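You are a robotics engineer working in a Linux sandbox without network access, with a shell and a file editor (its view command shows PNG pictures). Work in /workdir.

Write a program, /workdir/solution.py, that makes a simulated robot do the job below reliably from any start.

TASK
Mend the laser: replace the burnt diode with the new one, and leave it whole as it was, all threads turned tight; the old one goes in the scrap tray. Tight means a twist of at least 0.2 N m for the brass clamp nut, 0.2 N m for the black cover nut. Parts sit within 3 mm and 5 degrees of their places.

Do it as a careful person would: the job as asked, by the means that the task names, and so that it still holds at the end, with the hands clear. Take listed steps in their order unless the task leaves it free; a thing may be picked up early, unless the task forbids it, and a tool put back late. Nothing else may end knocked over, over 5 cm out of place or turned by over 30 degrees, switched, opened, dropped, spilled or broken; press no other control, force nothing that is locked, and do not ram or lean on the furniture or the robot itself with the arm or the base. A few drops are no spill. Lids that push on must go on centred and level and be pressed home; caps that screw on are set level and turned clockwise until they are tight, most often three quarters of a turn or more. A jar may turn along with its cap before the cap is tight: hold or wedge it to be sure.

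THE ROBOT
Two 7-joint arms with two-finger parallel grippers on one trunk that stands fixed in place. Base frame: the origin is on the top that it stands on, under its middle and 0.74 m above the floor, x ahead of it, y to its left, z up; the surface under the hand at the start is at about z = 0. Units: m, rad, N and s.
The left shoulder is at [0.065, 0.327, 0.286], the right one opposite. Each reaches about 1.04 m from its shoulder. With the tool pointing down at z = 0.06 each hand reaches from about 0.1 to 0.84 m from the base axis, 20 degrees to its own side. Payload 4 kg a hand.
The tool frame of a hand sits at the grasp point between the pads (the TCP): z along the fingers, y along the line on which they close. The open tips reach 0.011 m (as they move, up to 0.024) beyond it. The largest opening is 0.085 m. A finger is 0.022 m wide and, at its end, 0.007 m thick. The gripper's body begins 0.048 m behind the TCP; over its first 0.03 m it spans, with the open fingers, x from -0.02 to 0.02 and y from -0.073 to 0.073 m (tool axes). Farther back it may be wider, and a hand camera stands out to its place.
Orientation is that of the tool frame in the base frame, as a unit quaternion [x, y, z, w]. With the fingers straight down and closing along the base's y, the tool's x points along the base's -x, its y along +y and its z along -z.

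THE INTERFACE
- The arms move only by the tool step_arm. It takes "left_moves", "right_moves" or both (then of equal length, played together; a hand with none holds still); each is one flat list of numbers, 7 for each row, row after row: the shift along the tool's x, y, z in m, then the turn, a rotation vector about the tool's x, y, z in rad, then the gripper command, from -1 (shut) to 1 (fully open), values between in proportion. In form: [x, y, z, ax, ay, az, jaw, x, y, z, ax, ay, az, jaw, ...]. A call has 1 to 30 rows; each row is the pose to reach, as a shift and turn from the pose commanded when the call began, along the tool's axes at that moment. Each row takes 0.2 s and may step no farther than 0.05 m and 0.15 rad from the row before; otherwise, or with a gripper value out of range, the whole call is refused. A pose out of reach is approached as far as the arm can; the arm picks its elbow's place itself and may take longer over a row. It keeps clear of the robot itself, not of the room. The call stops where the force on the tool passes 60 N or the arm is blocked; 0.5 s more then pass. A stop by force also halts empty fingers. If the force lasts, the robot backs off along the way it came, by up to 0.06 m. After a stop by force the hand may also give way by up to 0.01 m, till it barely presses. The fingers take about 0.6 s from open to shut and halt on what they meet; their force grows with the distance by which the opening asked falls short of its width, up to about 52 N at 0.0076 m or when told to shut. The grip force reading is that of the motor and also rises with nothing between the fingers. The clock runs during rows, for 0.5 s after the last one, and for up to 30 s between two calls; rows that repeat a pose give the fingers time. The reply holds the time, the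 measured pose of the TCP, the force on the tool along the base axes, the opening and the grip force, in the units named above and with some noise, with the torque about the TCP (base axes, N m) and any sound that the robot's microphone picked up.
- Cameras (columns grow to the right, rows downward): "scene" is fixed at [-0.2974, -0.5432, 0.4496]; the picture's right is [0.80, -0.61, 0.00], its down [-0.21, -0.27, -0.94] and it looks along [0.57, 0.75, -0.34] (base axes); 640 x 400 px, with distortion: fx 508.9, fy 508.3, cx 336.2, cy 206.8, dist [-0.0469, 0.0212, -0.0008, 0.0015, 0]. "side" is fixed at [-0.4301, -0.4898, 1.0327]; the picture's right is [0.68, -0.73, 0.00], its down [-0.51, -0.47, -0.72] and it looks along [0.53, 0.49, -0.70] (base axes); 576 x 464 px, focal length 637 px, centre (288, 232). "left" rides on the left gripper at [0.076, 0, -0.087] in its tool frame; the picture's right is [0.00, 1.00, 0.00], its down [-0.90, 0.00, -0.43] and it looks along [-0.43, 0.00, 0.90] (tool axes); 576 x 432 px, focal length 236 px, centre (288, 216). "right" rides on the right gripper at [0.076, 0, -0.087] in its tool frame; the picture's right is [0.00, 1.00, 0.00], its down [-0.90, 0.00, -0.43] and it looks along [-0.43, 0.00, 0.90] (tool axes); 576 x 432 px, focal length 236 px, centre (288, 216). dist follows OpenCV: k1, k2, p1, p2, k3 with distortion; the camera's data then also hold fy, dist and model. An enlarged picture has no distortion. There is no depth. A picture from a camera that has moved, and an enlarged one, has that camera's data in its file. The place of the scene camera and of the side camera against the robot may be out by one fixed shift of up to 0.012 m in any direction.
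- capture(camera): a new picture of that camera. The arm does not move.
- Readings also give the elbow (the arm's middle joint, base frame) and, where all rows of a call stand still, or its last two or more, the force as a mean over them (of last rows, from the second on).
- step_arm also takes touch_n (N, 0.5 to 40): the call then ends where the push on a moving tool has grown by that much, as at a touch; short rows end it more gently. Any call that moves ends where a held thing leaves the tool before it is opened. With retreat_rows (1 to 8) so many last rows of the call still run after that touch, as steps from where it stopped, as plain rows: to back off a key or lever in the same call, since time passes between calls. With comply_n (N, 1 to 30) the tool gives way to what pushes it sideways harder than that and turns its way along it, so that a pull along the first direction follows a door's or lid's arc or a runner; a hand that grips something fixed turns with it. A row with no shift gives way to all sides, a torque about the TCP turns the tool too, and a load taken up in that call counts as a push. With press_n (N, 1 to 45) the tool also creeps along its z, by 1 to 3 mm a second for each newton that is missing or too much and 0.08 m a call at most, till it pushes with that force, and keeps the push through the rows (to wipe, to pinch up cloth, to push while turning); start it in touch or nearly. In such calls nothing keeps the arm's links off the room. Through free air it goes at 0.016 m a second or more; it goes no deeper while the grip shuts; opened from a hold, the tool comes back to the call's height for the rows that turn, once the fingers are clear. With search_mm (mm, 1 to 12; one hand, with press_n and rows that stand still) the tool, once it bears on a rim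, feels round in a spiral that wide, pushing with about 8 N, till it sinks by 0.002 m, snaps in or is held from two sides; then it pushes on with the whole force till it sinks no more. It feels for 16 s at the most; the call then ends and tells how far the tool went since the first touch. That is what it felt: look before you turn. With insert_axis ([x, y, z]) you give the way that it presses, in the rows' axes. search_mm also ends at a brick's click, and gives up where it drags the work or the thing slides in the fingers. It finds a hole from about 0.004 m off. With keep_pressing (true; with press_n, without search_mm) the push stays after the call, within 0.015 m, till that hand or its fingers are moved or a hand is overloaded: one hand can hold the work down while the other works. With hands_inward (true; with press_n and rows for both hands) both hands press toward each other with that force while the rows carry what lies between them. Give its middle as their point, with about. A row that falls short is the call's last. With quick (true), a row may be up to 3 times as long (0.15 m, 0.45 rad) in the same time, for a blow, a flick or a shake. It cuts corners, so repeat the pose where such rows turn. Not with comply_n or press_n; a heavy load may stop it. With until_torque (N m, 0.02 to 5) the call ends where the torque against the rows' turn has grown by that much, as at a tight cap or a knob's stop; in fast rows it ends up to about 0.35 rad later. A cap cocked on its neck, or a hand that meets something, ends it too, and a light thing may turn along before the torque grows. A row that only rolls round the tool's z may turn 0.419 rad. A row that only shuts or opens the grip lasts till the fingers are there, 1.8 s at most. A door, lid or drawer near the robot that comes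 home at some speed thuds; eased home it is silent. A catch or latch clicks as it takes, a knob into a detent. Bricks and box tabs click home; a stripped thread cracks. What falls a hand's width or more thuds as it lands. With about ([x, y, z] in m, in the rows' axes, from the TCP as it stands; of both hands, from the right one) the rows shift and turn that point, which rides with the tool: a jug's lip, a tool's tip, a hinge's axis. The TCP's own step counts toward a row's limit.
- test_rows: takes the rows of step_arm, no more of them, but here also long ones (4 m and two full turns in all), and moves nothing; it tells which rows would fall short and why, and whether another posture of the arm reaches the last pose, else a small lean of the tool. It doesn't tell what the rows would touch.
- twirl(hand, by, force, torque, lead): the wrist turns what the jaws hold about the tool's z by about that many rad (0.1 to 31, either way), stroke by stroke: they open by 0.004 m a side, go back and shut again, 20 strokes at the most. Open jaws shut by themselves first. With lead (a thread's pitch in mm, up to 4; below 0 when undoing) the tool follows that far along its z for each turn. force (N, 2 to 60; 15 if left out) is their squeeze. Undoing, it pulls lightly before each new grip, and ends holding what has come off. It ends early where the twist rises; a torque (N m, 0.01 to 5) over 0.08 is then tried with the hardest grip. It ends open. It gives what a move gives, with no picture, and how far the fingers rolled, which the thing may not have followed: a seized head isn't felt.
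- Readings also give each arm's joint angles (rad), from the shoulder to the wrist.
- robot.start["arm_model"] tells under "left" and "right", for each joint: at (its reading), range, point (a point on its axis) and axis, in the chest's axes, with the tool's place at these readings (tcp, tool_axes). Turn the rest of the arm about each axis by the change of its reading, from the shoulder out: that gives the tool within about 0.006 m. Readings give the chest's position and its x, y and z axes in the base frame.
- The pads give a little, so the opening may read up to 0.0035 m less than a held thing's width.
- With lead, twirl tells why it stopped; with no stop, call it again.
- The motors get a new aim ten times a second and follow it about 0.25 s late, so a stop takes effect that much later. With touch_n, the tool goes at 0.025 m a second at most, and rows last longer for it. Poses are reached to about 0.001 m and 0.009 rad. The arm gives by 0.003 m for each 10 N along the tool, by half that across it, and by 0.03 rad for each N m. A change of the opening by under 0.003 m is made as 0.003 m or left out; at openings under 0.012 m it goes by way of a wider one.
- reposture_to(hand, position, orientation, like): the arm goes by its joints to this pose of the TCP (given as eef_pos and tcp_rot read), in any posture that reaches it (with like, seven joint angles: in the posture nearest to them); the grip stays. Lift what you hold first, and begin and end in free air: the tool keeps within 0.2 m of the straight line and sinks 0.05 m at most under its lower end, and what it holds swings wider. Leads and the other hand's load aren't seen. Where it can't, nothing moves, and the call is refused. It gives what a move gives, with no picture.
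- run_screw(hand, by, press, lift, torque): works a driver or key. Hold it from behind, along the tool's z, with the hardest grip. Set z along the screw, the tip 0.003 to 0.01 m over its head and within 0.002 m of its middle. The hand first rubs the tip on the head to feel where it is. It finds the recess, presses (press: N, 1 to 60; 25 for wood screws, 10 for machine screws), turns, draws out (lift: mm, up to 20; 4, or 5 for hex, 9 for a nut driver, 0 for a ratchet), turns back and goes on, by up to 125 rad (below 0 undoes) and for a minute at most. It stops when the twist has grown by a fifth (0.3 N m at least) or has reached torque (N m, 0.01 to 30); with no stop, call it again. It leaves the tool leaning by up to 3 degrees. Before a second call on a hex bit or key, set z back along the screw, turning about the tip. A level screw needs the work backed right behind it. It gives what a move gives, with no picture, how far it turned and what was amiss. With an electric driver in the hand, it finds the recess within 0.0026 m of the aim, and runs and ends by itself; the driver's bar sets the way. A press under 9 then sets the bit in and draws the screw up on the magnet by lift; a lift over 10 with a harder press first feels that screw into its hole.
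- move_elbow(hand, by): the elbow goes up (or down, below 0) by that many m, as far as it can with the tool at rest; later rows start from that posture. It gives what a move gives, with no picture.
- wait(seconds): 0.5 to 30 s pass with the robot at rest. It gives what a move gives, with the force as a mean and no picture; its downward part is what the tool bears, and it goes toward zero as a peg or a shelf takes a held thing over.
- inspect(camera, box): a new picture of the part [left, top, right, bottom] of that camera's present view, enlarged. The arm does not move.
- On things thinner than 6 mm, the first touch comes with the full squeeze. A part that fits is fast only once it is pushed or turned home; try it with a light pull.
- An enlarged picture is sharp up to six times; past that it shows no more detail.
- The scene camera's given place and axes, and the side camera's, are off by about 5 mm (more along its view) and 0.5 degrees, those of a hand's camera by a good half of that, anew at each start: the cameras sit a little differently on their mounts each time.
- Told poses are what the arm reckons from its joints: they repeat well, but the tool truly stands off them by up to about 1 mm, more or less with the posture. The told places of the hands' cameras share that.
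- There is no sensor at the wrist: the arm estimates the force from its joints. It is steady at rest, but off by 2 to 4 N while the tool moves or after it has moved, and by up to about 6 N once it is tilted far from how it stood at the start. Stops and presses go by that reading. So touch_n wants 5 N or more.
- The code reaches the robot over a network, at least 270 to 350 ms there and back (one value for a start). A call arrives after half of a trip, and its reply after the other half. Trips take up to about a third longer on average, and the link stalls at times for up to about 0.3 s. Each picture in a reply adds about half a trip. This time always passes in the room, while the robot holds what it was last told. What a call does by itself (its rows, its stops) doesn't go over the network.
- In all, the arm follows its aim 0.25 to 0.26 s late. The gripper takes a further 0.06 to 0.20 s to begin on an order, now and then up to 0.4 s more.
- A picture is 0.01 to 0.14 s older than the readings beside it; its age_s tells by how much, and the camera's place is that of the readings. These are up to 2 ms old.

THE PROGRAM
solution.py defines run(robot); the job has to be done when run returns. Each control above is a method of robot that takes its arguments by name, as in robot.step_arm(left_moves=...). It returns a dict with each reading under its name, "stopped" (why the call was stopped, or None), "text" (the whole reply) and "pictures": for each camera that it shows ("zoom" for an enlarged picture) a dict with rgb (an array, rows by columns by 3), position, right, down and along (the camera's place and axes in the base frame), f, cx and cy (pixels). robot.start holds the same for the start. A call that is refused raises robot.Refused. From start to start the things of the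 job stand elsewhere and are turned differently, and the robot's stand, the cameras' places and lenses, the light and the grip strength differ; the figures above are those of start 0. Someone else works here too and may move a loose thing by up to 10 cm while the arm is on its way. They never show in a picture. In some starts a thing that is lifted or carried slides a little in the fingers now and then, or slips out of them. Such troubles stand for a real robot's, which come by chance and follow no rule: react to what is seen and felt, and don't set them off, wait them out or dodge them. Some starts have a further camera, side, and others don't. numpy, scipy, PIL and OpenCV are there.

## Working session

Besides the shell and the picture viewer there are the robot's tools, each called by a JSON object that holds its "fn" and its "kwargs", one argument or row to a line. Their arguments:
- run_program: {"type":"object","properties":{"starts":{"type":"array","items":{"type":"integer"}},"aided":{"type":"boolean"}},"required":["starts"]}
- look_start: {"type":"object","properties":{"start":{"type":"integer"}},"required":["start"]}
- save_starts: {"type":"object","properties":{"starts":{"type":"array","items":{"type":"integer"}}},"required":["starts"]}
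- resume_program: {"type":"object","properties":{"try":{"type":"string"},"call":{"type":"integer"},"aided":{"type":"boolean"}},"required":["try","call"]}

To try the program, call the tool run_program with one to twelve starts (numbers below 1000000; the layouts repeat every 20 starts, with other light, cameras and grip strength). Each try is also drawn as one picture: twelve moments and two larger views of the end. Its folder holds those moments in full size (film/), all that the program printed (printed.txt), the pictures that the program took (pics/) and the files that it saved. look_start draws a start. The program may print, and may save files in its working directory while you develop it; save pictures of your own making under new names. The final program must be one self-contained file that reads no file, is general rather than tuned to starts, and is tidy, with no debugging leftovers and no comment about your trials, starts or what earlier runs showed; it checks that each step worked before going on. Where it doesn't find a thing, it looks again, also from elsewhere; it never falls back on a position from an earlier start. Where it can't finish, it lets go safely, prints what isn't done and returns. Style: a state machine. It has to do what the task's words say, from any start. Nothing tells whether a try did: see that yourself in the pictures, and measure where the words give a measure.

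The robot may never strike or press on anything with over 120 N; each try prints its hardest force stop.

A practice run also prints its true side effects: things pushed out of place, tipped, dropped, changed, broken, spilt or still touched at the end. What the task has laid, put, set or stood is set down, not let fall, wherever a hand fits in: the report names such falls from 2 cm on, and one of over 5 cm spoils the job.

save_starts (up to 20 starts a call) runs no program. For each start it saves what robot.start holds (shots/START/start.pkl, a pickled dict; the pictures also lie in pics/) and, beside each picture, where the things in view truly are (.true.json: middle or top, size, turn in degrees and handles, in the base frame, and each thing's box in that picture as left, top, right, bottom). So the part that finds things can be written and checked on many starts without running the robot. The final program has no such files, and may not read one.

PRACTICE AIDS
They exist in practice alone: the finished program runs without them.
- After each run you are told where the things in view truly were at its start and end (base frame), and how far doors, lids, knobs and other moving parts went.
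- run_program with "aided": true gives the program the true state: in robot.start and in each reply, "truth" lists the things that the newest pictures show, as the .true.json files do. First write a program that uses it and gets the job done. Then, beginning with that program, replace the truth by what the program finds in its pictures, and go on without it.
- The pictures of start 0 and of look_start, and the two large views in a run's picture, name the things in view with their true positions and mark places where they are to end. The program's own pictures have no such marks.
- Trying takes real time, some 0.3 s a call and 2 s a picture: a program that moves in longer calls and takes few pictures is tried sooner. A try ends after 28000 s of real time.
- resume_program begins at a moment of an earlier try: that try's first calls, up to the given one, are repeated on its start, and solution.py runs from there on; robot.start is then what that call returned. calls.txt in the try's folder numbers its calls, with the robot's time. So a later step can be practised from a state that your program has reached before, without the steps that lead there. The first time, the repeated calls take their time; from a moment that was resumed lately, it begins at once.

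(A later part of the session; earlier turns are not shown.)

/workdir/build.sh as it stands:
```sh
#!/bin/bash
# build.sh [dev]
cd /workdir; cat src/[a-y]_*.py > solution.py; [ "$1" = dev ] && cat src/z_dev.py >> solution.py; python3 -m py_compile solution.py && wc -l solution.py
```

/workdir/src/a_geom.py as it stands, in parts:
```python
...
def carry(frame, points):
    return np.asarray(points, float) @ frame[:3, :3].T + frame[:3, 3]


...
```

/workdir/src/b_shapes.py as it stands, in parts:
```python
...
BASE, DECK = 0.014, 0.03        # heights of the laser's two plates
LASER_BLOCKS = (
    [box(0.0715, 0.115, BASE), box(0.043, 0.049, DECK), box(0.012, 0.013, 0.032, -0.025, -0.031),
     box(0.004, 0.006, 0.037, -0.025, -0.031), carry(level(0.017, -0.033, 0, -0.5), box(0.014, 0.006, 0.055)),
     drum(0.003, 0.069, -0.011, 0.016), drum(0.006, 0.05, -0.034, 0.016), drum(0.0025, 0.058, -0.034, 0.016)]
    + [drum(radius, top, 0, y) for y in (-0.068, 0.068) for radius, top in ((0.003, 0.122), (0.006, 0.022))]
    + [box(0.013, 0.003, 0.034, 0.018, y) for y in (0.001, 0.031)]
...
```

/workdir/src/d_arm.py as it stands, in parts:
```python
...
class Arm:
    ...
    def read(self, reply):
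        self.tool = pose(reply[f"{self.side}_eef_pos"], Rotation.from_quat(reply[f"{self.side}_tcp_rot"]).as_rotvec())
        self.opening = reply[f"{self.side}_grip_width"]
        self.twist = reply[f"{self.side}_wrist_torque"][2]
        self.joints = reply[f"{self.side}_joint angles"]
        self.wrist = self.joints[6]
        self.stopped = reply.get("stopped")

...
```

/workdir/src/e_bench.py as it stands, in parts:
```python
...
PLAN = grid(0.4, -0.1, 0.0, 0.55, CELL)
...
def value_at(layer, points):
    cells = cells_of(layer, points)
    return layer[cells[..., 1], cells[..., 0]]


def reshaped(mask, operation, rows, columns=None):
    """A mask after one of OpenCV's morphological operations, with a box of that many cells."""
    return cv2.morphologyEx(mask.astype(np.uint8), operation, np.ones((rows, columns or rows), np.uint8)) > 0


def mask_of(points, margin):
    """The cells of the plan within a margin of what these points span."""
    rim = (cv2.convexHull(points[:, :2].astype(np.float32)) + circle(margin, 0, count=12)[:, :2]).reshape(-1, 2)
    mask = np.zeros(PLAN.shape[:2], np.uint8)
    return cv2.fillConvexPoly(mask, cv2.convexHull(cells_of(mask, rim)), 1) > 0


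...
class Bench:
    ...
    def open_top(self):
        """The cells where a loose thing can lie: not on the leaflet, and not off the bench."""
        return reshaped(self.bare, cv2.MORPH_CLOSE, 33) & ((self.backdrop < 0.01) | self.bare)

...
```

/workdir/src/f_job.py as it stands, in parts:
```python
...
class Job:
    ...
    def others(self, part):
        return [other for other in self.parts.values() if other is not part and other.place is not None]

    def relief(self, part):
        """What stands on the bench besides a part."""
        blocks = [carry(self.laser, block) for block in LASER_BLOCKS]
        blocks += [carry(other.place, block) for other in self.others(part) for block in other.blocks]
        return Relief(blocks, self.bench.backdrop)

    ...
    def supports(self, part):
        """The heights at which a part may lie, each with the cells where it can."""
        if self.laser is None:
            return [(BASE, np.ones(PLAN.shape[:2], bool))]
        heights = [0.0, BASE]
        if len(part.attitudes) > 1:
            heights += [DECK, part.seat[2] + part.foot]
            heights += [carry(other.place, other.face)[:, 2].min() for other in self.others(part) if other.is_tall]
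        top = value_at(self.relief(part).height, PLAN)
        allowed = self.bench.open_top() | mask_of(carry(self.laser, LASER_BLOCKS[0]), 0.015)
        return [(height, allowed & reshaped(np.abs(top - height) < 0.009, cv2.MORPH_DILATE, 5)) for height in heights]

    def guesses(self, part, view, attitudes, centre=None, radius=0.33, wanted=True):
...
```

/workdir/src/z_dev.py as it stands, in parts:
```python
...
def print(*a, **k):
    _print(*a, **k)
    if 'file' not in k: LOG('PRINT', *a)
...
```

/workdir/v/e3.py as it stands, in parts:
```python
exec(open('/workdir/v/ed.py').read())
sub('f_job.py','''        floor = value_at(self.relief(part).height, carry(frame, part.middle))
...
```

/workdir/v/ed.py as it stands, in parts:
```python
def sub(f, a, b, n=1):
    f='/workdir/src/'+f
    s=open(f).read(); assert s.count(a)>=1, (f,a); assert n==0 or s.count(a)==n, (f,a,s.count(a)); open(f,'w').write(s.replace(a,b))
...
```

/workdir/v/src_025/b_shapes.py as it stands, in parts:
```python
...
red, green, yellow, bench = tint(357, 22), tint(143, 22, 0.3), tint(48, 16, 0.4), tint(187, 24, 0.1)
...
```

```bash
cd /workdir && sed -n 341,660p src/f_job.py; cat src/z_dev.py; cat lg.sh
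```

```text
                break
        else:
            raise Trouble("the laser is nowhere to be seen")
        start = level(*cover.place[:2, 3], BASE, wrap(yaw_of(cover.place), np.pi))
        views = []
        for x, y, z, yaw in ((0.035, 0.07, 0.23, -10), (0.03, -0.08, 0.21, -10), (0, -0.03, 0.2, -90), (-0.01, 0, 0.21, -170)):
            spot = downward(start[0, 3] + x, start[1, 3] + y, z, yaw * DEG)
            if self.arm.go(spot) and self.arm.go(spot):
                views.append(self.look_at(cover, start, 0.0))
        if len(views) < 3:
            raise Trouble("the laser cannot be seen from all sides")
        frame, share, mount = align(cover.edges, views, start, (0.01, 0.01, 0, 0, 0, 0.1),
                                    (0.008, 0.005, 0.003, 0.0018, 0.001, 0.0006), [0.004] * 3 + [0.008] * 3)
        if share < 0.55:
            raise Trouble("the pictures of the laser do not agree")
        self.arm.mount = self.arm.mount @ mount
        self.laser = at_height(frame, 0.0)
        for part in self.parts.values():
            if part.seat and part is not self.parts["diode"]:
                part.place = part.home = self.laser @ pose(part.seat)
        return State.SURVEY

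    def survey(self):
        """Map the bare bench top, and find the tray and the new diode."""
        wanted = [self.parts["tray"], self.parts["diode"]]
        for spot in LOOKOUTS[:2]:
            self.travel(spot)
            view = self.arm.look()
            self.bench.taken |= self.bench.add(view)
            wanted = [part for part in wanted if not self.spot_standing(part, view)]
        self.bench.raise_backdrop(self.laser[0, 3] + 0.1)
        for part in wanted:
            self.hunt(part)
        return State.NEXT

    def next(self):
        if not self.todo:
            return State.DONE
        self.goal, key = self.todo[0]
        self.part, self.sure, self.tries = self.parts[key], True, 0
        self.failed, self.blocked = [], []
        self.parts["diode"].home = self.parts["burnt"].home
        return State.FIND

    def find(self):
        part = self.part
        self.views = []
        self.unwind()
        if self.sure:
            yaws = [yaw_of(place @ grip) for place, grip in part.usual_grips()]
            spot = self.vantage(part, part.place, yaws + [EASY_YAW, -170 * DEG, -10 * DEG])
            if spot is not None:
                self.travel(spot)
                self.sure = self.see(part, part.place, 0.02, 0.6)
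        if not self.views:
            self.hunt(part)
        return State.GRASP

    def is_at_home(self):
        part = self.part
        off = inverse(part.home) @ part.place
        return np.linalg.norm(off[:2, 3]) < 0.005 and tilt_of(off) < 0.15 and (part.period == 0 or abs(yaw_of(off)) < 0.15)

    def choose_grip(self):
        part = self.part
        if self.is_at_home():
            grips = [Grip(place @ grip, inverse(grip), part.width, part.opening) for place, grip in part.usual_grips()]
        else:
            relief = self.relief(part)
            if not part.is_tall:
                relief.add_clutter(part, self.views[-1])
            grips = grips_on(part, relief, self.goal is Goal.ON, self.failed)
        for grip in itertools.islice(grips, 60):
            if self.can_reach(grip.tool):
                return grip
        raise Trouble(f"the {part.name} is out of reach")

    def grasp(self):
        part, arm = self.part, self.arm
        before = part.place = self.standing()
        grip = self.choose_grip()
        self.failed.append(grip.tool)
        arm.set_opening(grip.opening)
        self.travel(shifted(grip.tool, z=0.03))
        arm.must_go(shifted(grip.tool, z=0.03), stride=0.02, **({} if self.sure else {"touch_n": 12}))
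        if not self.see(part, before, 0.008, 0.25) and (
                len(self.views) < 2 or shows_colour(part, self.look_at(part, before, 0.008), before, teal)):
            raise Trouble(f"the {part.name} is no longer there")
        part.place = self.standing()
        if gap(before, part.place)[0] > 0.008:
            raise Trouble(f"the {part.name} has moved")
        at_home = self.is_at_home()
        if at_home and self.goal is not Goal.ON and not self.tries:
            part.home = level(*part.place[:2, 3], part.seat[2], yaw_of(part.place))
        elif at_home and isinstance(part, Nut):
            part.place[:2, 3] = part.home[:2, 3]
        turn = turn_of(part.place @ inverse(before))[2]
        target = level(*carry(part.place, part.middle), turn) @ pose(-carry(before, part.middle)) @ grip.tool
        arm.settle(shifted(target, z=0.02), within=0.0007)
        if not arm.go(target, stride=0.003, touch_n=10) and arm.tool[2, 3] > target[2, 3] + 0.004:
            raise Trouble(f"the fingers met something beside the {part.name}")
        arm.settle(at_height(target, arm.aim[2, 3]) if arm.stopped else target, within=0.0006)
        error = inverse(arm.tool) @ target
        self.close(grip, pose(error[:3, 3] * (1, 0, 1), turn_of(error) * (0, 1, 0)) @ grip.held)
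        return State.LOOSEN if at_home and isinstance(part, Nut) else State.LIFT

    def loosen(self):
        arm = self.arm
        start = (arm.aim @ self.held)[:3, 3]
        first, last = arm.roll_range(arm.aim)
        stroke, turned = first, 0.0
        while turned < 1.8 * THREAD:
            turned -= arm.roll(stroke, -stroke * LEAD)
            self.check_grip()
            if self.comes_off():
                return State.LIFT
            grip = self.regrip_nut(start + (0, 0, min(turned, THREAD) * LEAD), last - first)
            self.close(grip, grip.held)
            stroke = first - last
        raise Trouble(f"the {self.part.name} does not come off")

    def lift(self):
        part, arm = self.part, self.arm
        rise = part.lift + 0.008 if self.sure else 0.04
        if not arm.go(shifted(arm.aim, z=rise), stride=0.004, touch_n=25):
            self.check_grip()
            raise Trouble(f"the {part.name} is stuck")
        self.check_grip()
        self.failed = []
        if self.goal is Goal.ON and part.can_mount(self.held):
            return State.FIT
        return State.SCRAP if self.goal is Goal.SCRAP and self.put()[1] else State.PARK

    def reserved(self):
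        """Stand-ins for the parts that are harder to place than the held one, where they will need room."""
        kept = []
        for goal, key in itertools.takewhile(lambda step: self.parts[step[1]] is not self.part, NEED_ROOM):
            later = copy.copy(self.parts[key])
            if (goal, key) in self.todo:
                tools = [later.grip] + [HALF_TURN @ later.grip] * (goal is Goal.ON)
                later.place, later.spare = self.bench.spot(later, later.hull, tools, self.others(self.part) + kept), 0.0
                kept += [later] * (later.place is not None)
        for later in kept:
            later.is_tall = False
        return kept

    def places(self):
        """Frames on the bench for the held part, the best first, each with the tool's pose in it."""
        part, others, kept = self.part, self.others(self.part), self.reserved()
        for span in np.array([56, 41, 28]) * DEG:
            tool, right = self.put(0.0, span)
            lying = tool @ self.held
            hull = carry(lying, part.hull)
            roomy = (hull, [tool, lying @ part.grip]) if right else (np.vstack([hull, drum(0.05, 0.02)]), [tool])
            for needs, around in ((roomy, others + kept), (roomy, others), ((hull, [tool]), others)):
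                tried = []
                while len(tried) < 8 and (frame := self.bench.spot(part, *needs, around, tried)) is not None:
                    tried.append(frame)
                    yield frame, tool

    def park(self):
        """Set the part down on the bench, as nearly right way up as this grip allows."""
        relief = self.relief(self.part)
        hand = hand_points(self.grip.width, self.grip.opening)
        for frame, tool in self.places():
            if relief.clash(carry(shifted(frame @ tool, z=0.002), hand)) < 1 and self.can_reach(frame @ tool):
                self.travel(frame @ tool)
                if not self.set_down(frame, tool):
                    self.bench.taken |= mask_of(frame[None, :3, 3], 0.01)
                    raise Trouble(f"the {self.part.name} cannot be set down here")
                if self.sure and self.goal is Goal.OFF:
                    return State.CHECK
                self.tries += 1
                return State.FIND
        raise Trouble(f"there is no room for the {self.part.name}")

    def tray_place(self, tool):
        """A frame in the tray in which the arm can take this pose."""
        tray, relief = self.parts["tray"].place, self.relief(self.part)
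        away = tray[:2, 3] - SHOULDER
        x, y = tray[:2, 3] + 0.008 * away / np.linalg.norm(away)
        heading = np.arctan2(away[1], away[0])
        hand = carry(shifted(tool, z=0.002), hand_points(self.grip.width, self.grip.opening))
        frames = [level(x, y, Tray.floor + 0.025 * np.sin(abs(pitch) * DEG), heading + turn * DEG) @ pose(turn=(0, pitch * DEG, 0))
                  for pitch in (0, 15, -20) for turn in (0, -25, 25, -50, 50, -75, 75, -110, 110, 180)]
        for frame in sorted(frames, key=lambda frame: int(relief.clash(carry(frame, hand)))):
            if self.can_reach(frame @ tool):
                return frame
        raise Trouble("the scrap tray is out of reach")

    def scrap(self):
        tray = self.parts["tray"]
        for _ in range(4):
            before, (tool, _) = tray.place, self.put()
            frame = self.tray_place(tool)
            self.travel(frame @ tool)
            if not self.see(tray, before, 0.02, 0.4):
                self.hunt(tray)
            elif gap(before, tray.place)[0] < 0.008:
                if self.set_down(frame, tool):
                    return State.CHECK
                self.blocked.append(frame @ tool)
        raise Trouble("the burnt diode cannot be laid in the tray")

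    def mount_pose(self, home):
        """The tool's pose that brings the held part to a pose, as it now lies in the hand."""
        if not self.measure_held() or not self.part.can_mount(self.held):
            raise Trouble(f"the {self.part.name} needs another grip")
        return home @ inverse(self.held)

    def fit(self):
        part, arm = self.part, self.arm
        home, hover = part.home, part.lift + 0.004
        if isinstance(part, Nut):
            home, hover = level(*home[:2, 3], home[2, 3] + THREAD * LEAD, EASY_YAW), 0.009
        self.travel(home @ inverse(self.held))
        target = self.mount_pose(home)
        arm.must_go(at_height(target, arm.aim[2, 3]))
        if not arm.go(shifted(target, z=hover), stride=0.005, touch_n=10):
            raise Trouble(f"something is in the way of the {part.name}")
        offsets = [(0, 0), (0.0014, 0), (-0.0014, 0), (0, 0.0014), (0, -0.0014), (0, 0)]
        while offsets:
            target = shifted(self.mount_pose(home), *offsets.pop(0))
            arm.settle(shifted(target, z=hover), self.held[:3, 3])
            height = arm.sink(target, 0.004)
            self.check_grip()
            if height < 0.0022:
                if isinstance(part, Nut):
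                    return State.TIGHTEN
                self.leave()
                return State.CHECK
            pushed = (arm.tool - target)[:2, 3]
            offsets.sort(key=lambda offset: -pushed @ offset)
            arm.must_go(shifted(target, z=hover), stride=0.005)
        raise Trouble(f"the {part.name} does not go home")

    def tighten(self):
        arm = self.arm
        start = (arm.aim @ self.held)[:3, 3]
        first, last = arm.roll_range(arm.aim)
        rolled, turned, engaged = 0.0, 0.0, False
        while turned < 1.8 * THREAD:
            if not engaged:
                arm.play([shifted(arm.aim, z=-0.002)])
            stroke = last - rolled
            angle = arm.roll(stroke, -stroke * LEAD, 0.4 if turned + stroke < THREAD - 4 else 0.2, until_torque=0.35)
            self.check_grip()
            rolled, turned = rolled + angle, turned + angle
            seated = arm.stopped or turned > THREAD + 4
            engaged = engaged or not self.comes_off()
            if not engaged and turned > 15:
                raise Trouble(f"the {self.part.name} does not take its thread")
            grip = self.regrip_nut(start - (0, 0, min(turned, THREAD) * LEAD * engaged), first - rolled)
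            wrist = arm.wrist
            if seated and self.turn_tight(grip) > TIGHT_ENOUGH:
                if turned < 0.7 * THREAD:
                    raise Trouble(f"the {self.part.name} binds on its thread")
                arm.must_go(shifted(arm.aim, z=0.035), stride=0.01)
                return State.CHECK
            rolled, turned = first + wrist - arm.wrist, turned + wrist - arm.wrist
            self.close(grip, grip.held)
        raise Trouble(f"the {self.part.name} does not come tight")

    def check(self):
        """See that the part is where this step should have left it."""
        part = self.part
        if not self.see(part, part.place, 0.012, 0.3):
            raise Trouble(f"the {part.name} is not where it was put")
        if self.goal is Goal.ON:
            off = inverse(part.home) @ part.place
            if np.linalg.norm(off[:3, 3]) > 0.003 or tilt_of(off) > 5 * DEG:
                raise Trouble(f"the {part.name} does not sit right")
        self.todo.pop(0)
        return State.NEXT

    # ---- the machine

    def recover(self, state):
        """Where to go on after a trouble. What is still in the fingers is never let fall."""
        arm, part = self.arm, self.part
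        self.sure = False
        arm.play([arm.aim] * 2)
        if self.held is not None and arm.opening > 0.004:
            self.grip = self.grip._replace(width=arm.opening)
            if state in (State.FIT, State.SCRAP, State.PARK) and self.tries < TRIES:
                return State.PARK
            height = carry(arm.tool @ self.held, part.hull)[:, 2].min()
            arm.go(shifted(arm.aim, z=-height - 0.003), stride=0.004, touch_n=10)
            self.release()
        elif self.held is not None:
            part.place, self.held = arm.tool @ self.held, None
        height = max(arm.aim[2, 3], CLEARANCE + 0.03)
        if not arm.go(at_height(arm.aim, height), stride=0.01) and state in (State.LOOSEN, State.TIGHTEN):
            arm.go(downward(*arm.aim[:3, 3], EASY_YAW), downward(*arm.aim[:2, 3], height, EASY_YAW))
        return State.FIND if part else state

    def run(self):
        state = State.CLEAR
        while state is not State.DONE and self.tries < TRIES:
            try:
                state = getattr(self, state.name.lower())()
            except (Trouble, self.robot.Refused) as trouble:
                print(f"{state.name.lower()}: {trouble}")
                self.tries += 1
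                state = self.recover(state)
        self.arm.go(at_height(self.arm.aim, 0.3))
        for goal, key in self.todo:
            print(f"not done: {goal.value} the {self.parts[key].name}")
        if not self.todo:
            print("the laser is mended")


def run(robot):
    Job(robot).run()


# ======== development hooks
import pickle, os, time, sys, traceback
np.set_printoptions(precision=4, suppress=True, linewidth=200)
DEV = dict(n=0, job=None, truth={}, t=0.0, state='', call=0)
def _fmt(T): return f"({T[0,3]*1000:.1f},{T[1,3]*1000:.1f},{T[2,3]*1000:.1f}|y{yaw_of(T)/DEG:.1f} t{tilt_of(T)/DEG:.1f})"
_log = open('log.txt', 'w', buffering=1)
def LOG(*a): print(f"[{DEV['call']} {DEV['t']:.0f}]", *a, file=_log)
_print = print
def print(*a, **k):
    _print(*a, **k)
    if 'file' not in k: LOG('PRINT', *a)
class _Robot:
    def __init__(s, r): s._r = r; s.start = r.start; s.Refused = r.Refused
    def __getattr__(s, name):
        def call(**kw):
            DEV['call'] += 1
            try: o = getattr(s._r, name)(**kw)
            except s.Refused as e:
                LOG('REFUSED', name, e); raise
            DEV['t'] = o.get('time_s', DEV['t']); DEV['o'] = o if 'right_eef_pos' in o else DEV.get('o')
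            if name == 'test_rows' and 'short' in o['text']: LOG('    test', o['text'][:170].replace('right hand would fall short: ', ''))
            if o.get('stopped'): LOG('    stop', o['stopped'].replace('(right hand): ', '').replace('stopped in ', '')[:60], o.get('right_eef_pos'), 'w', o.get('right_grip_width'), o.get('right_ft_force'), o.get('right_wrist_torque'))
            if 'sound' in o['text'].lower() or 'microph' in o['text'].lower(): LOG('    SOUND', [l for l in o['text'].split('\n') if 'sound' in l.lower() or 'microph' in l.lower()])
            if 'truth' in o and o.get('pictures'): DEV['truth'] = o['truth']
            return o
        return call
_look = Arm.look
def look(self, point=None, radius=0.0):
    v = _look(self, point, radius); DEV['n'] += 1; v.n = DEV['n']; j = DEV['job']
    os.makedirs('views', exist_ok=True)
    pic = dict(f=v.focal, cx=v.centre[0] + .5, cy=v.centre[1] + .5, right=v.told[:3, 0], down=v.told[:3, 1], along=v.told[:3, 2], position=v.told[:3, 3])
    pickle.dump(dict(pic=pic, jpg=cv2.imencode('.png', v.rgb.astype(np.uint8))[1], opening=v.opening, mount=self.mount, state=DEV['state'], truth=DEV['truth'], laser=j.laser,
                     part=[k for k, p in j.parts.items() if p is j.part], held=j.held, places={k: p.place for k, p in j.parts.items()}), open(f"views/{v.n:03d}.pkl", 'wb'))
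    return v
Arm.look = look
_align = align
def align(*a, **k):
    r = _align(*a, **k); DEV.setdefault('shares', []).append(round(r[1], 2)); return r
def _near(part, T):
    names = {'red cover': 'red laser cover', 'heat shield': 'copper heat shield', 'clamp bar': 'green clamp bar', 'new diode': 'diode'}
    c = [t for t in DEV['truth'] if t['name'] == names.get(part.name, part.name) and 'centre' in t]
    if not c: return ''
    t = min(c, key=lambda t: np.linalg.norm(np.array(t['centre'][:2]) - T[:2, 3])); return f"truth {t['centre']} {t.get('yaw')} {t.get('tilt')}"
_recognise = recognise
def recognise(part, view, guess, *a, **k):
    DEV['shares'] = []; r = _recognise(part, view, guess, *a, **k); j = DEV['job']
    off = ''
    if r is not None and part.home is not None and gap(r, part.home)[0] < 0.02: off = 'off' + _fmt(inverse(part.home) @ r)
    LOG(f"  see#{view.n}", part.name, 'None guess ' + _fmt(guess) if r is None else _fmt(r), off, DEV['shares'], _near(part, guess if r is None else r)); return r
_locate = locate
def locate(part, views, around, *a, **k):
    DEV['shares'] = []; t = time.process_time(); r = _locate(part, views, around, *a, **k)
    LOG(f"  locate#{[v.n for v in views]}", part.name, f'None {around * 1000}' if r is None else _fmt(r) + f' up {r[2,:3].round(2)} mid {(carry(r, part.middle)*1000).round(1)}', 'max', max(DEV['shares'] or [0]), f'{time.process_time()-t:.1f}s', _near(part, pose(around) if r is None else r)); return r
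_cg = Job.choose_grip
def choose_grip(self):
    t = time.process_time(); g = _cg(self); p = self.part
    LOG('  grip', _fmt(g.tool), f'lean {np.arcsin(g.tool[2,0])/DEG:.0f} w {g.width} o {g.opening:.4f} mountable {p.can_mount(g.held)} put {best_put(p, g.held, g.width)[0]:.2f} {time.process_time()-t:.1f}s'); return g
Job.choose_grip = choose_grip
_sd = Job.set_down
def set_down(self, frame, tool):
    r = _sd(self, frame, tool); LOG('  set_down', _fmt(frame), r, 'sure', self.sure, 'tool', _fmt(self.arm.tool), 'place', _fmt(self.part.place), 'q', DEV['o']['right_joint angles']); return r
Job.set_down = set_down
_stw = Arm.steady_twist
def steady_twist(self):
    r = _stw(self); LOG(f"  steady {r:.3f}"); return r
Arm.steady_twist = steady_twist
_tt = Job.turn_tight
def turn_tight(self, grip):
    r = _tt(self, grip); LOG(f"  TURN_TIGHT {r:.3f}"); return r
Job.turn_tight = turn_tight
_pih = pose_in_hand
def pose_in_hand(part, view, held):
    DEV['shares'] = []; r = _pih(part, view, held)
    LOG(f"  held#{view.n}", part.name, None if r is None else 'change' + _fmt(inverse(held) @ r) + ' vs nominal' + _fmt(part.grip @ r), DEV['shares'][:8], 'w', view.opening); return r
_sink = Arm.sink
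def sink(self, target, *a):
    r = _sink(self, target, *a); LOG(f"  sink {r*1000:.1f} lateral", (self.tool - target)[:2, 3] * 1000, DEV['o']['right_ft_force']); return r
Arm.sink = sink
_roll = Arm.roll
def roll(self, angle, *a, **k):
    r = _roll(self, angle, *a, **k); o = DEV['o']
    if self.jaw < -0.9: LOG(f"    roll {angle:.2f}->{r:.2f} z {self.tool[2,3]*1000:.1f} aim {self.aim[2,3]*1000:.1f} w {self.opening} tw {self.twist} q7 {self.wrist}", o['right_ft_force'], 'elb', o['right_elbow'][2])
    return r
Arm.roll = roll
_st = Job.standing
def standing(self):
    DEV['shares'] = []; r = _st(self); LOG('  standing', _fmt(r), 'moved', (r - self.part.place)[:3, 3] * 1000, DEV['shares']); return r
Job.standing = standing
_co = Job.comes_off
def comes_off(self):
    z = self.arm.tool[2, 3]; r = _co(self); LOG(f"    pull {(self.arm.tool[2,3]-z)*1000:.1f}", DEV['o']['right_ft_force'][2], r); return r
Job.comes_off = comes_off
def _wrap_state(name):
    f = getattr(Job, name)
    def g(self):
        DEV['state'] = name; LOG(name.upper(), self.part.name if self.part else '', 'at', _fmt(self.arm.tool), 'w', self.arm.opening)
        if name == DEV.get('stop_at'): self.todo = []; return State.DONE
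        os.makedirs('states', exist_ok=True); snap = dict(vars(self)); snap.pop('robot'); a = snap.pop('arm'); snap['part'] = [k for k, p in self.parts.items() if p is self.part]
        snap['parts'] = {k: (p.home, p.place) for k, p in self.parts.items()}; snap['views'] = []; snap['grip'] = self.grip and tuple(self.grip); snap['bench'] = vars(self.bench); snap['goal'] = self.goal and self.goal.name; snap['todo'] = len(self.todo)
        pickle.dump((name, snap, a.aim, a.jaw, a.mount), open(f"states/{DEV['call']:04d}{name}.pkl", 'wb'))
        r = f(self)
        if name == 'clear': LOG('  left', DEV['o']['left_joint angles'], DEV['o']['left_elbow'], DEV['o']['left_eef_pos'])
        if name == 'calibrate': LOG('  laser', _fmt(self.laser), 'mount', self.arm.mount[:3, 3] * 1000, turn_of(self.arm.mount) / DEG, DEV['shares'][-1], _near(self.parts['cover'], self.laser))
        return r
    setattr(Job, name, g)
for _s in State:
    if _s is not State.DONE: _wrap_state(_s.name.lower())
def restore(j, path):
    name, snap, j.arm.aim, j.arm.jaw, j.arm.mount = pickle.load(open(path, 'rb'))
    for k, (h, p) in snap.pop('parts').items(): j.parts[k].home, j.parts[k].place = h, p
    vars(j.bench).update(snap.pop('bench')); snap['part'] = j.parts[snap['part'][0]] if snap['part'] else None
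    snap['goal'] = snap['goal'] and Goal[snap['goal']]; snap['todo'] = STEPS[len(STEPS) - snap['todo']:]; snap['grip'] = snap['grip'] and Grip(*snap['grip']); vars(j).update(snap)
    Job.clear = lambda self: State[name.upper()]
def run(robot):
    global j
    j = DEV['job'] = Job(_Robot(robot))
    if os.path.exists('/workdir/devcfg.py'): exec(open('/workdir/devcfg.py').read(), globals())
    try: j.run()
    except Exception:
        print(traceback.format_exc()[-900:])
    print('time', DEV['t'], 'calls', DEV['call'], 'pics', DEV['n'], 'cpu', round(time.process_time()))
#!/bin/bash
# lg.sh run from_call to_call : compact log
awk -v a=${2:-0} -v b=${3:-99999} '{c=substr($1,2)+0; if(c>=a&&c<=b)print}' runs/$1/log.txt | grep -v "${X:-roll \|pull \|NEXT\|standing}" | sed -e 's/black cover nut/BNUT/;s/brass clamp nut/YNUT/;s/ truth / T/;s/, /,/g;s/ at (/ (/;s/|y-\?0\.0 /|/g' | cut -c1-${C:-170}
```

```bash
cd /workdir && X="roll \|pull \|NEXT" C=200 ./lg.sh 029_start12 440 620 | head -90
```

```text
[474 981] LIFT BNUT (309.9,238.7,142.3|y61.5 t179.6) w 0.0253
[475 983] PARK BNUT (309.9,238.3,162.4|y61.5 t179.6) w 0.0253
[480 996]   held#135 BNUT change(-0.1,0.1,2.3|t0.0) vs nominal(-0.1,0.1,2.3|t0.0) [0.8] w 0.0253
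[487 1004]   sink 0.3 lateral [0.218  0.2258] [-0.4,-2.5,1.4]
[489 1007]   set_down (225.0,-110.0,0.0|y-90.0 t0.0) True sure True tool (225.3,-109.8,61.4|y-90.1 t179.7) place (225.2,-109.6,0.4|y-90.0 t0.3) q [0.492,0.499,-0.562,2.377,0.684,0.414,-0.068]
[489 1007] CHECK BNUT (225.3,-109.8,61.4|y-90.1 t179.7) w 0.0352
[490 1007]   see#136 BNUT (225.1,-108.5,0.7|y-90.0 t0.6)  [0.86] T[0.225,-0.11,0.008] -45.0 0
[490 1007] FIND red cover (225.3,-109.8,61.4|y-90.1 t179.7) w 0.0352
[493 1012]   see#137 red cover (309.8,170.8,14.0|y-0.1 t0.2) off(-0.2,-0.1,0.0|y-0.1 t0.2) [1.0] T[0.31,0.17,0.07] -90.0 0
[493 1012] GRASP red cover (309.8,170.9,199.7|y-90.1 t179.8) w 0.0352
[493 1012]   standing (309.9,171.1,14.0|y-0.1 t0.0) moved [ 0.1642  0.2528 -0.0394] [1.0]
[494 1012]   grip (309.9,171.1,130.0|y-90.1 t180.0) lean -0 w 0.014 o 0.0300 mountable True put 0.00 0.1s
[498 1017]   see#138 red cover (309.5,170.7,14.0|t0.2) off(-0.4,-0.2,-0.0|y-0.1 t0.2) [1.0] T[0.31,0.17,0.07] -90.0 0
[498 1017]   standing (309.7,170.8,14.0|t0.0) moved [0.2088 0.0982 0.0353] [1.0]
[502 1023] LIFT red cover (310.1,170.6,130.2|y-90.0 t179.8) w 0.0141
[503 1025]     stop row 5 the held thing left the tool; the commanded pose is no [0.3095,0.1711,0.1487] w 0.0 [0.4,-1.4,1.0] [0.19,0.13,-0.06]
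[503 1025] PRINT lift: the red cover is not in the fingers
[505 1027] FIND red cover (308.8,170.6,165.1|y-90.0 t179.8) w 0.0
[510 1030]   locate#[140] red cover None [309.6    219.0947  69.5   ] max 0.48 0.2s T[0.309,0.169,0.07] -90.0 0
[510 1030]   locate#[141] red cover (308.9,138.4,13.2|y-0.4 t1.1) up [ 0.   -0.02  1.  ] mid [308.8 139.5  68.7] max 0.57 0.2s T[0.309,0.169,0.07] -90.0 0
[516 1039]   locate#[142,143] red cover (308.7,156.6,14.0|y-0.3 t0.3) up [-0.01 -0.    1.  ] mid [309.  156.6  69.5] max 0.8 0.6s T[0.309,0.169,0.07] -90.0 0
[516 1039] GRASP red cover (309.2,139.9,199.9|y-10.3 t179.6) w 0.0
[516 1039]   standing (309.3,156.9,14.0|t0.0) moved [0.5866 0.299  0.0081] [0.5]
[517 1039]   grip (309.3,156.9,130.0|y-90.0 t180.0) lean -0 w 0.014 o 0.0300 mountable True put 0.00 0.2s
[521 1047]   see#144 red cover (309.1,170.0,14.0|y-0.3 t0.2) off(-0.6,-0.8,0.0|y-0.3 t0.2) [0.99] T[0.309,0.169,0.07] -90.0 0
[521 1047]   standing (309.3,170.1,14.0|y-0.3 t0.0) moved [ 0.2398  0.1789 -0.0409] [0.99]
[521 1047] PRINT grasp: the red cover has moved
[523 1050] FIND red cover (309.1,157.0,165.8|y-90.1 t179.8) w 0.0299
[529 1052]   locate#[146] red cover None [309.3153 218.1408  69.5   ] max 0.47 0.3s T[0.309,0.169,0.07] -90.0 0
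[529 1052]   locate#[147] red cover None [309.3153 125.1408  69.5   ] max 0.53 0.2s T[0.309,0.169,0.07] -90.0 0
[529 1052]   locate#[148] red cover None [348.3153 170.1408  69.5   ] max 0.33 0.2s T[0.309,0.169,0.07] -90.0 0
[536 1059]   locate#[150] red cover None [309.3153 125.1408  69.5   ] max 0.5 0.2s T[0.309,0.169,0.07] -90.0 0
[536 1059]   locate#[151] red cover None [309.3153 218.1408  69.5   ] max 0.48 0.2s T[0.309,0.169,0.07] -90.0 0
[536 1059]   locate#[152] red cover None [270.3153 173.1408  69.5   ] max 0.35 0.2s T[0.309,0.169,0.07] -90.0 0
[536 1059]   locate#[153] red cover None [348.3153 170.1408  69.5   ] max 0.33 0.2s T[0.309,0.169,0.07] -90.0 0
[542 1071]   locate#[155] red cover None [309.3153 125.1408  69.5   ] max 0.48 0.2s T[0.309,0.169,0.07] -90.0 0
[542 1071]   locate#[156] red cover None [309.3153 218.1408  69.5   ] max 0.46 0.2s T[0.309,0.169,0.07] -90.0 0
[547 1077]   locate#[158] red cover None [309.3153 125.1408  69.5   ] max 0.48 0.2s T[0.309,0.169,0.07] -90.0 0
[547 1077]   locate#[159] red cover None [309.3153 218.1408  69.5   ] max 0.54 0.2s T[0.309,0.169,0.07] -90.0 0
[552 1092]   locate#[161] red cover None [292.9746 125.9044  69.5   ] max 0.41 0.2s T[0.309,0.169,0.07] -90.0 0
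[558 1104]   locate#[163] red cover None [347.9746 137.9264  69.5   ] max 0.42 0.2s T[0.309,0.169,0.07] -90.0 0
[558 1104]   locate#[164] red cover None [347.9746 161.9264  69.5   ] max 0.41 0.2s T[0.309,0.169,0.07] -90.0 0
[564 1114]   locate#[166] red cover None [309.2732 126.8288  69.5   ] max 0.41 0.2s T[0.309,0.169,0.07] -90.0 0
[564 1114]   locate#[167] red cover None [306.2732 219.8288  69.5   ] max 0.47 0.2s T[0.309,0.169,0.07] -90.0 0
[569 1123]   locate#[169] red cover None [348.877  169.5932  69.5   ] max 0.39 0.2s T[0.309,0.169,0.07] -90.0 0
[569 1123]   locate#[170] red cover None [270.877  169.5932  69.5   ] max 0.35 0.2s T[0.309,0.169,0.07] -90.0 0
[574 1129]   locate#[172] red cover None [271.2271 171.1139  69.5   ] max 0.48 0.1s T[0.309,0.169,0.07] -90.0 0
[574 1129]   locate#[173] red cover (308.5,139.9,12.8|y-0.4 t0.3) up [-0.01 -0.    1.  ] mid [308.8 140.   68.3] max 0.57 0.1s T[0.309,0.169,0.07] -90.0 0
[580 1139]   locate#[174,175] red cover (308.4,156.8,14.2|y-0.5 t0.4) up [-0.01  0.    1.  ] mid [308.8 156.7  69.7] max 0.75 0.6s T[0.309,0.169,0.07] -90.0 0
[580 1139] GRASP red cover (308.4,140.0,199.1|y0.1 t179.6) w 0.0299
[580 1139]   standing (308.5,156.8,14.0|y-0.5 t0.0) moved [ 0.0809  0.0179 -0.1941] [0.5]
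[581 1139]   grip (308.5,156.8,130.0|y89.5 t180.0) lean 0 w 0.014 o 0.0300 mountable True put 0.00 0.2s
[585 1146]   see#176 red cover (308.9,169.1,14.1|y-0.4 t0.2) off(-0.9,-1.7,0.1|y-0.3 t0.2) [0.85] T[0.309,0.169,0.07] -90.0 0
[585 1146]   standing (309.0,168.8,14.0|y-0.4 t0.0) moved [ 0.1134 -0.3247 -0.121 ] [0.81]
[585 1146] PRINT grasp: the red cover has moved
[587 1149] FIND red cover (308.6,156.8,164.9|y89.5 t179.9) w 0.0299
[594 1157]   locate#[178] red cover None [308.9832 219.7511  69.5   ] max 0.47 0.2s T[0.309,0.169,0.07] -90.0 0
[594 1157]   locate#[179] red cover None [308.9832 123.7511  69.5   ] max 0.54 0.2s T[0.309,0.169,0.07] -90.0 0
[594 1157]   locate#[180] red cover None [347.9832 168.7511  69.5   ] max 0.34 0.2s T[0.309,0.169,0.07] -90.0 0
[600 1164]   locate#[182] red cover None [308.9832 123.7511  69.5   ] max 0.5 0.1s T[0.309,0.169,0.07] -90.0 0
[600 1164]   locate#[183] red cover None [308.9832 219.7511  69.5   ] max 0.47 0.1s T[0.309,0.169,0.07] -90.0 0
[600 1164]   locate#[184] red cover None [347.9832 168.7511  69.5   ] max 0.33 0.1s T[0.309,0.169,0.07] -90.0 0
[607 1174]   locate#[186] red cover None [308.9832 123.7511  69.5   ] max 0.45 0.2s T[0.309,0.169,0.07] -90.0 0
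[607 1174]   locate#[187] red cover None [308.9832 219.7511  69.5   ] max 0.46 0.2s T[0.309,0.169,0.07] -90.0 0
[607 1174]   locate#[188] red cover None [347.9832 168.7511  69.5   ] max 0.37 0.2s T[0.309,0.169,0.07] -90.0 0
[613 1182]   locate#[190] red cover None [308.9832 123.7511  69.5   ] max 0.47 0.2s T[0.309,0.169,0.07] -90.0 0
[613 1182]   locate#[191] red cover None [347.9832 168.7511  69.5   ] max 0.38 0.2s T[0.309,0.169,0.07] -90.0 0
[613 1182]   locate#[192] red cover None [308.9832 219.7511  69.5   ] max 0.52 0.2s T[0.309,0.169,0.07] -90.0 0
[618 1197]   locate#[194] red cover None [289.9746 125.9044  69.5   ] max 0.43 0.2s T[0.309,0.169,0.07] -90.0 0
```

```bash
cd /workdir && cp -r src v/src_029 && python3 - <<'E'
exec(open('/workdir/v/ed.py').read())
import inspect
print(open('/workdir/v/ed.py').read())
sub('src/f_job.py' if False else 'f_job.py', '''        heights = [0.0, BASE]
        if len(part.attitudes) > 1:
            heights += [DECK, part.seat[2] + part.foot]
            heights += [carry(other.place, other.face)[:, 2].min() for other in self.others(part) if other.is_tall]
        top = value_at(self.relief(part).height, PLAN)
        allowed = self.bench.open_top() | mask_of(carry(self.laser, LASER_BLOCKS[0]), 0.015)
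        return [(height, allowed & reshaped(np.abs(top - height) < 0.009, cv2.MORPH_DILATE, 5)) for height in heights]
''', '''        bench, laser = self.bench.open_top(), mask_of(carry(self.laser, LASER_BLOCKS[0]), 0.015)
        supports = [(0.0, bench & ~reshaped(laser, cv2.MORPH_ERODE, 11)), (BASE, laser)]
        if len(part.attitudes) > 1:
            top = value_at(self.relief(part).height, PLAN) * (bench | laser)
            heights = [DECK] + [carry(other.place, other.face)[:, 2].min() for other in self.others(part) if other.is_tall]
            supports += [(height, reshaped(np.abs(top - height) < 0.009, cv2.MORPH_DILATE, 5)) for height in heights]
            supports.append((part.seat[2] + part.foot, mask_of(carry(self.laser, [part.seat]), 0.04)))
        return supports
''')
E
grep -n "supports" src/f_job.py; ./build.sh dev; ls devcfg.py 2>&1
```

```text
def sub(f, a, b, n=1):
    f='/workdir/src/'+f
    s=open(f).read(); assert s.count(a)>=1, (f,a); assert n==0 or s.count(a)==n, (f,a,s.count(a)); open(f,'w').write(s.replace(a,b))
def between(f, a, b, new):
    f='/workdir/src/'+f
    s=open(f).read(); i=s.index(a); j=s.index(b,i); open(f,'w').write(s[:i]+new+s[j:])

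138:    def supports(self, part):
143:        supports = [(0.0, bench & ~reshaped(laser, cv2.MORPH_ERODE, 11)), (BASE, laser)]
147:            supports += [(height, reshaped(np.abs(top - height) < 0.009, cv2.MORPH_DILATE, 5)) for height in heights]
148:            supports.append((part.seat[2] + part.foot, mask_of(carry(self.laser, [part.seat]), 0.04)))
149:        return supports
156:        found = [guess for height, allowed in self.supports(part) if allowed.any() for guess in
1890 solution.py
ls: cannot access 'devcfg.py': No such file or directory
```

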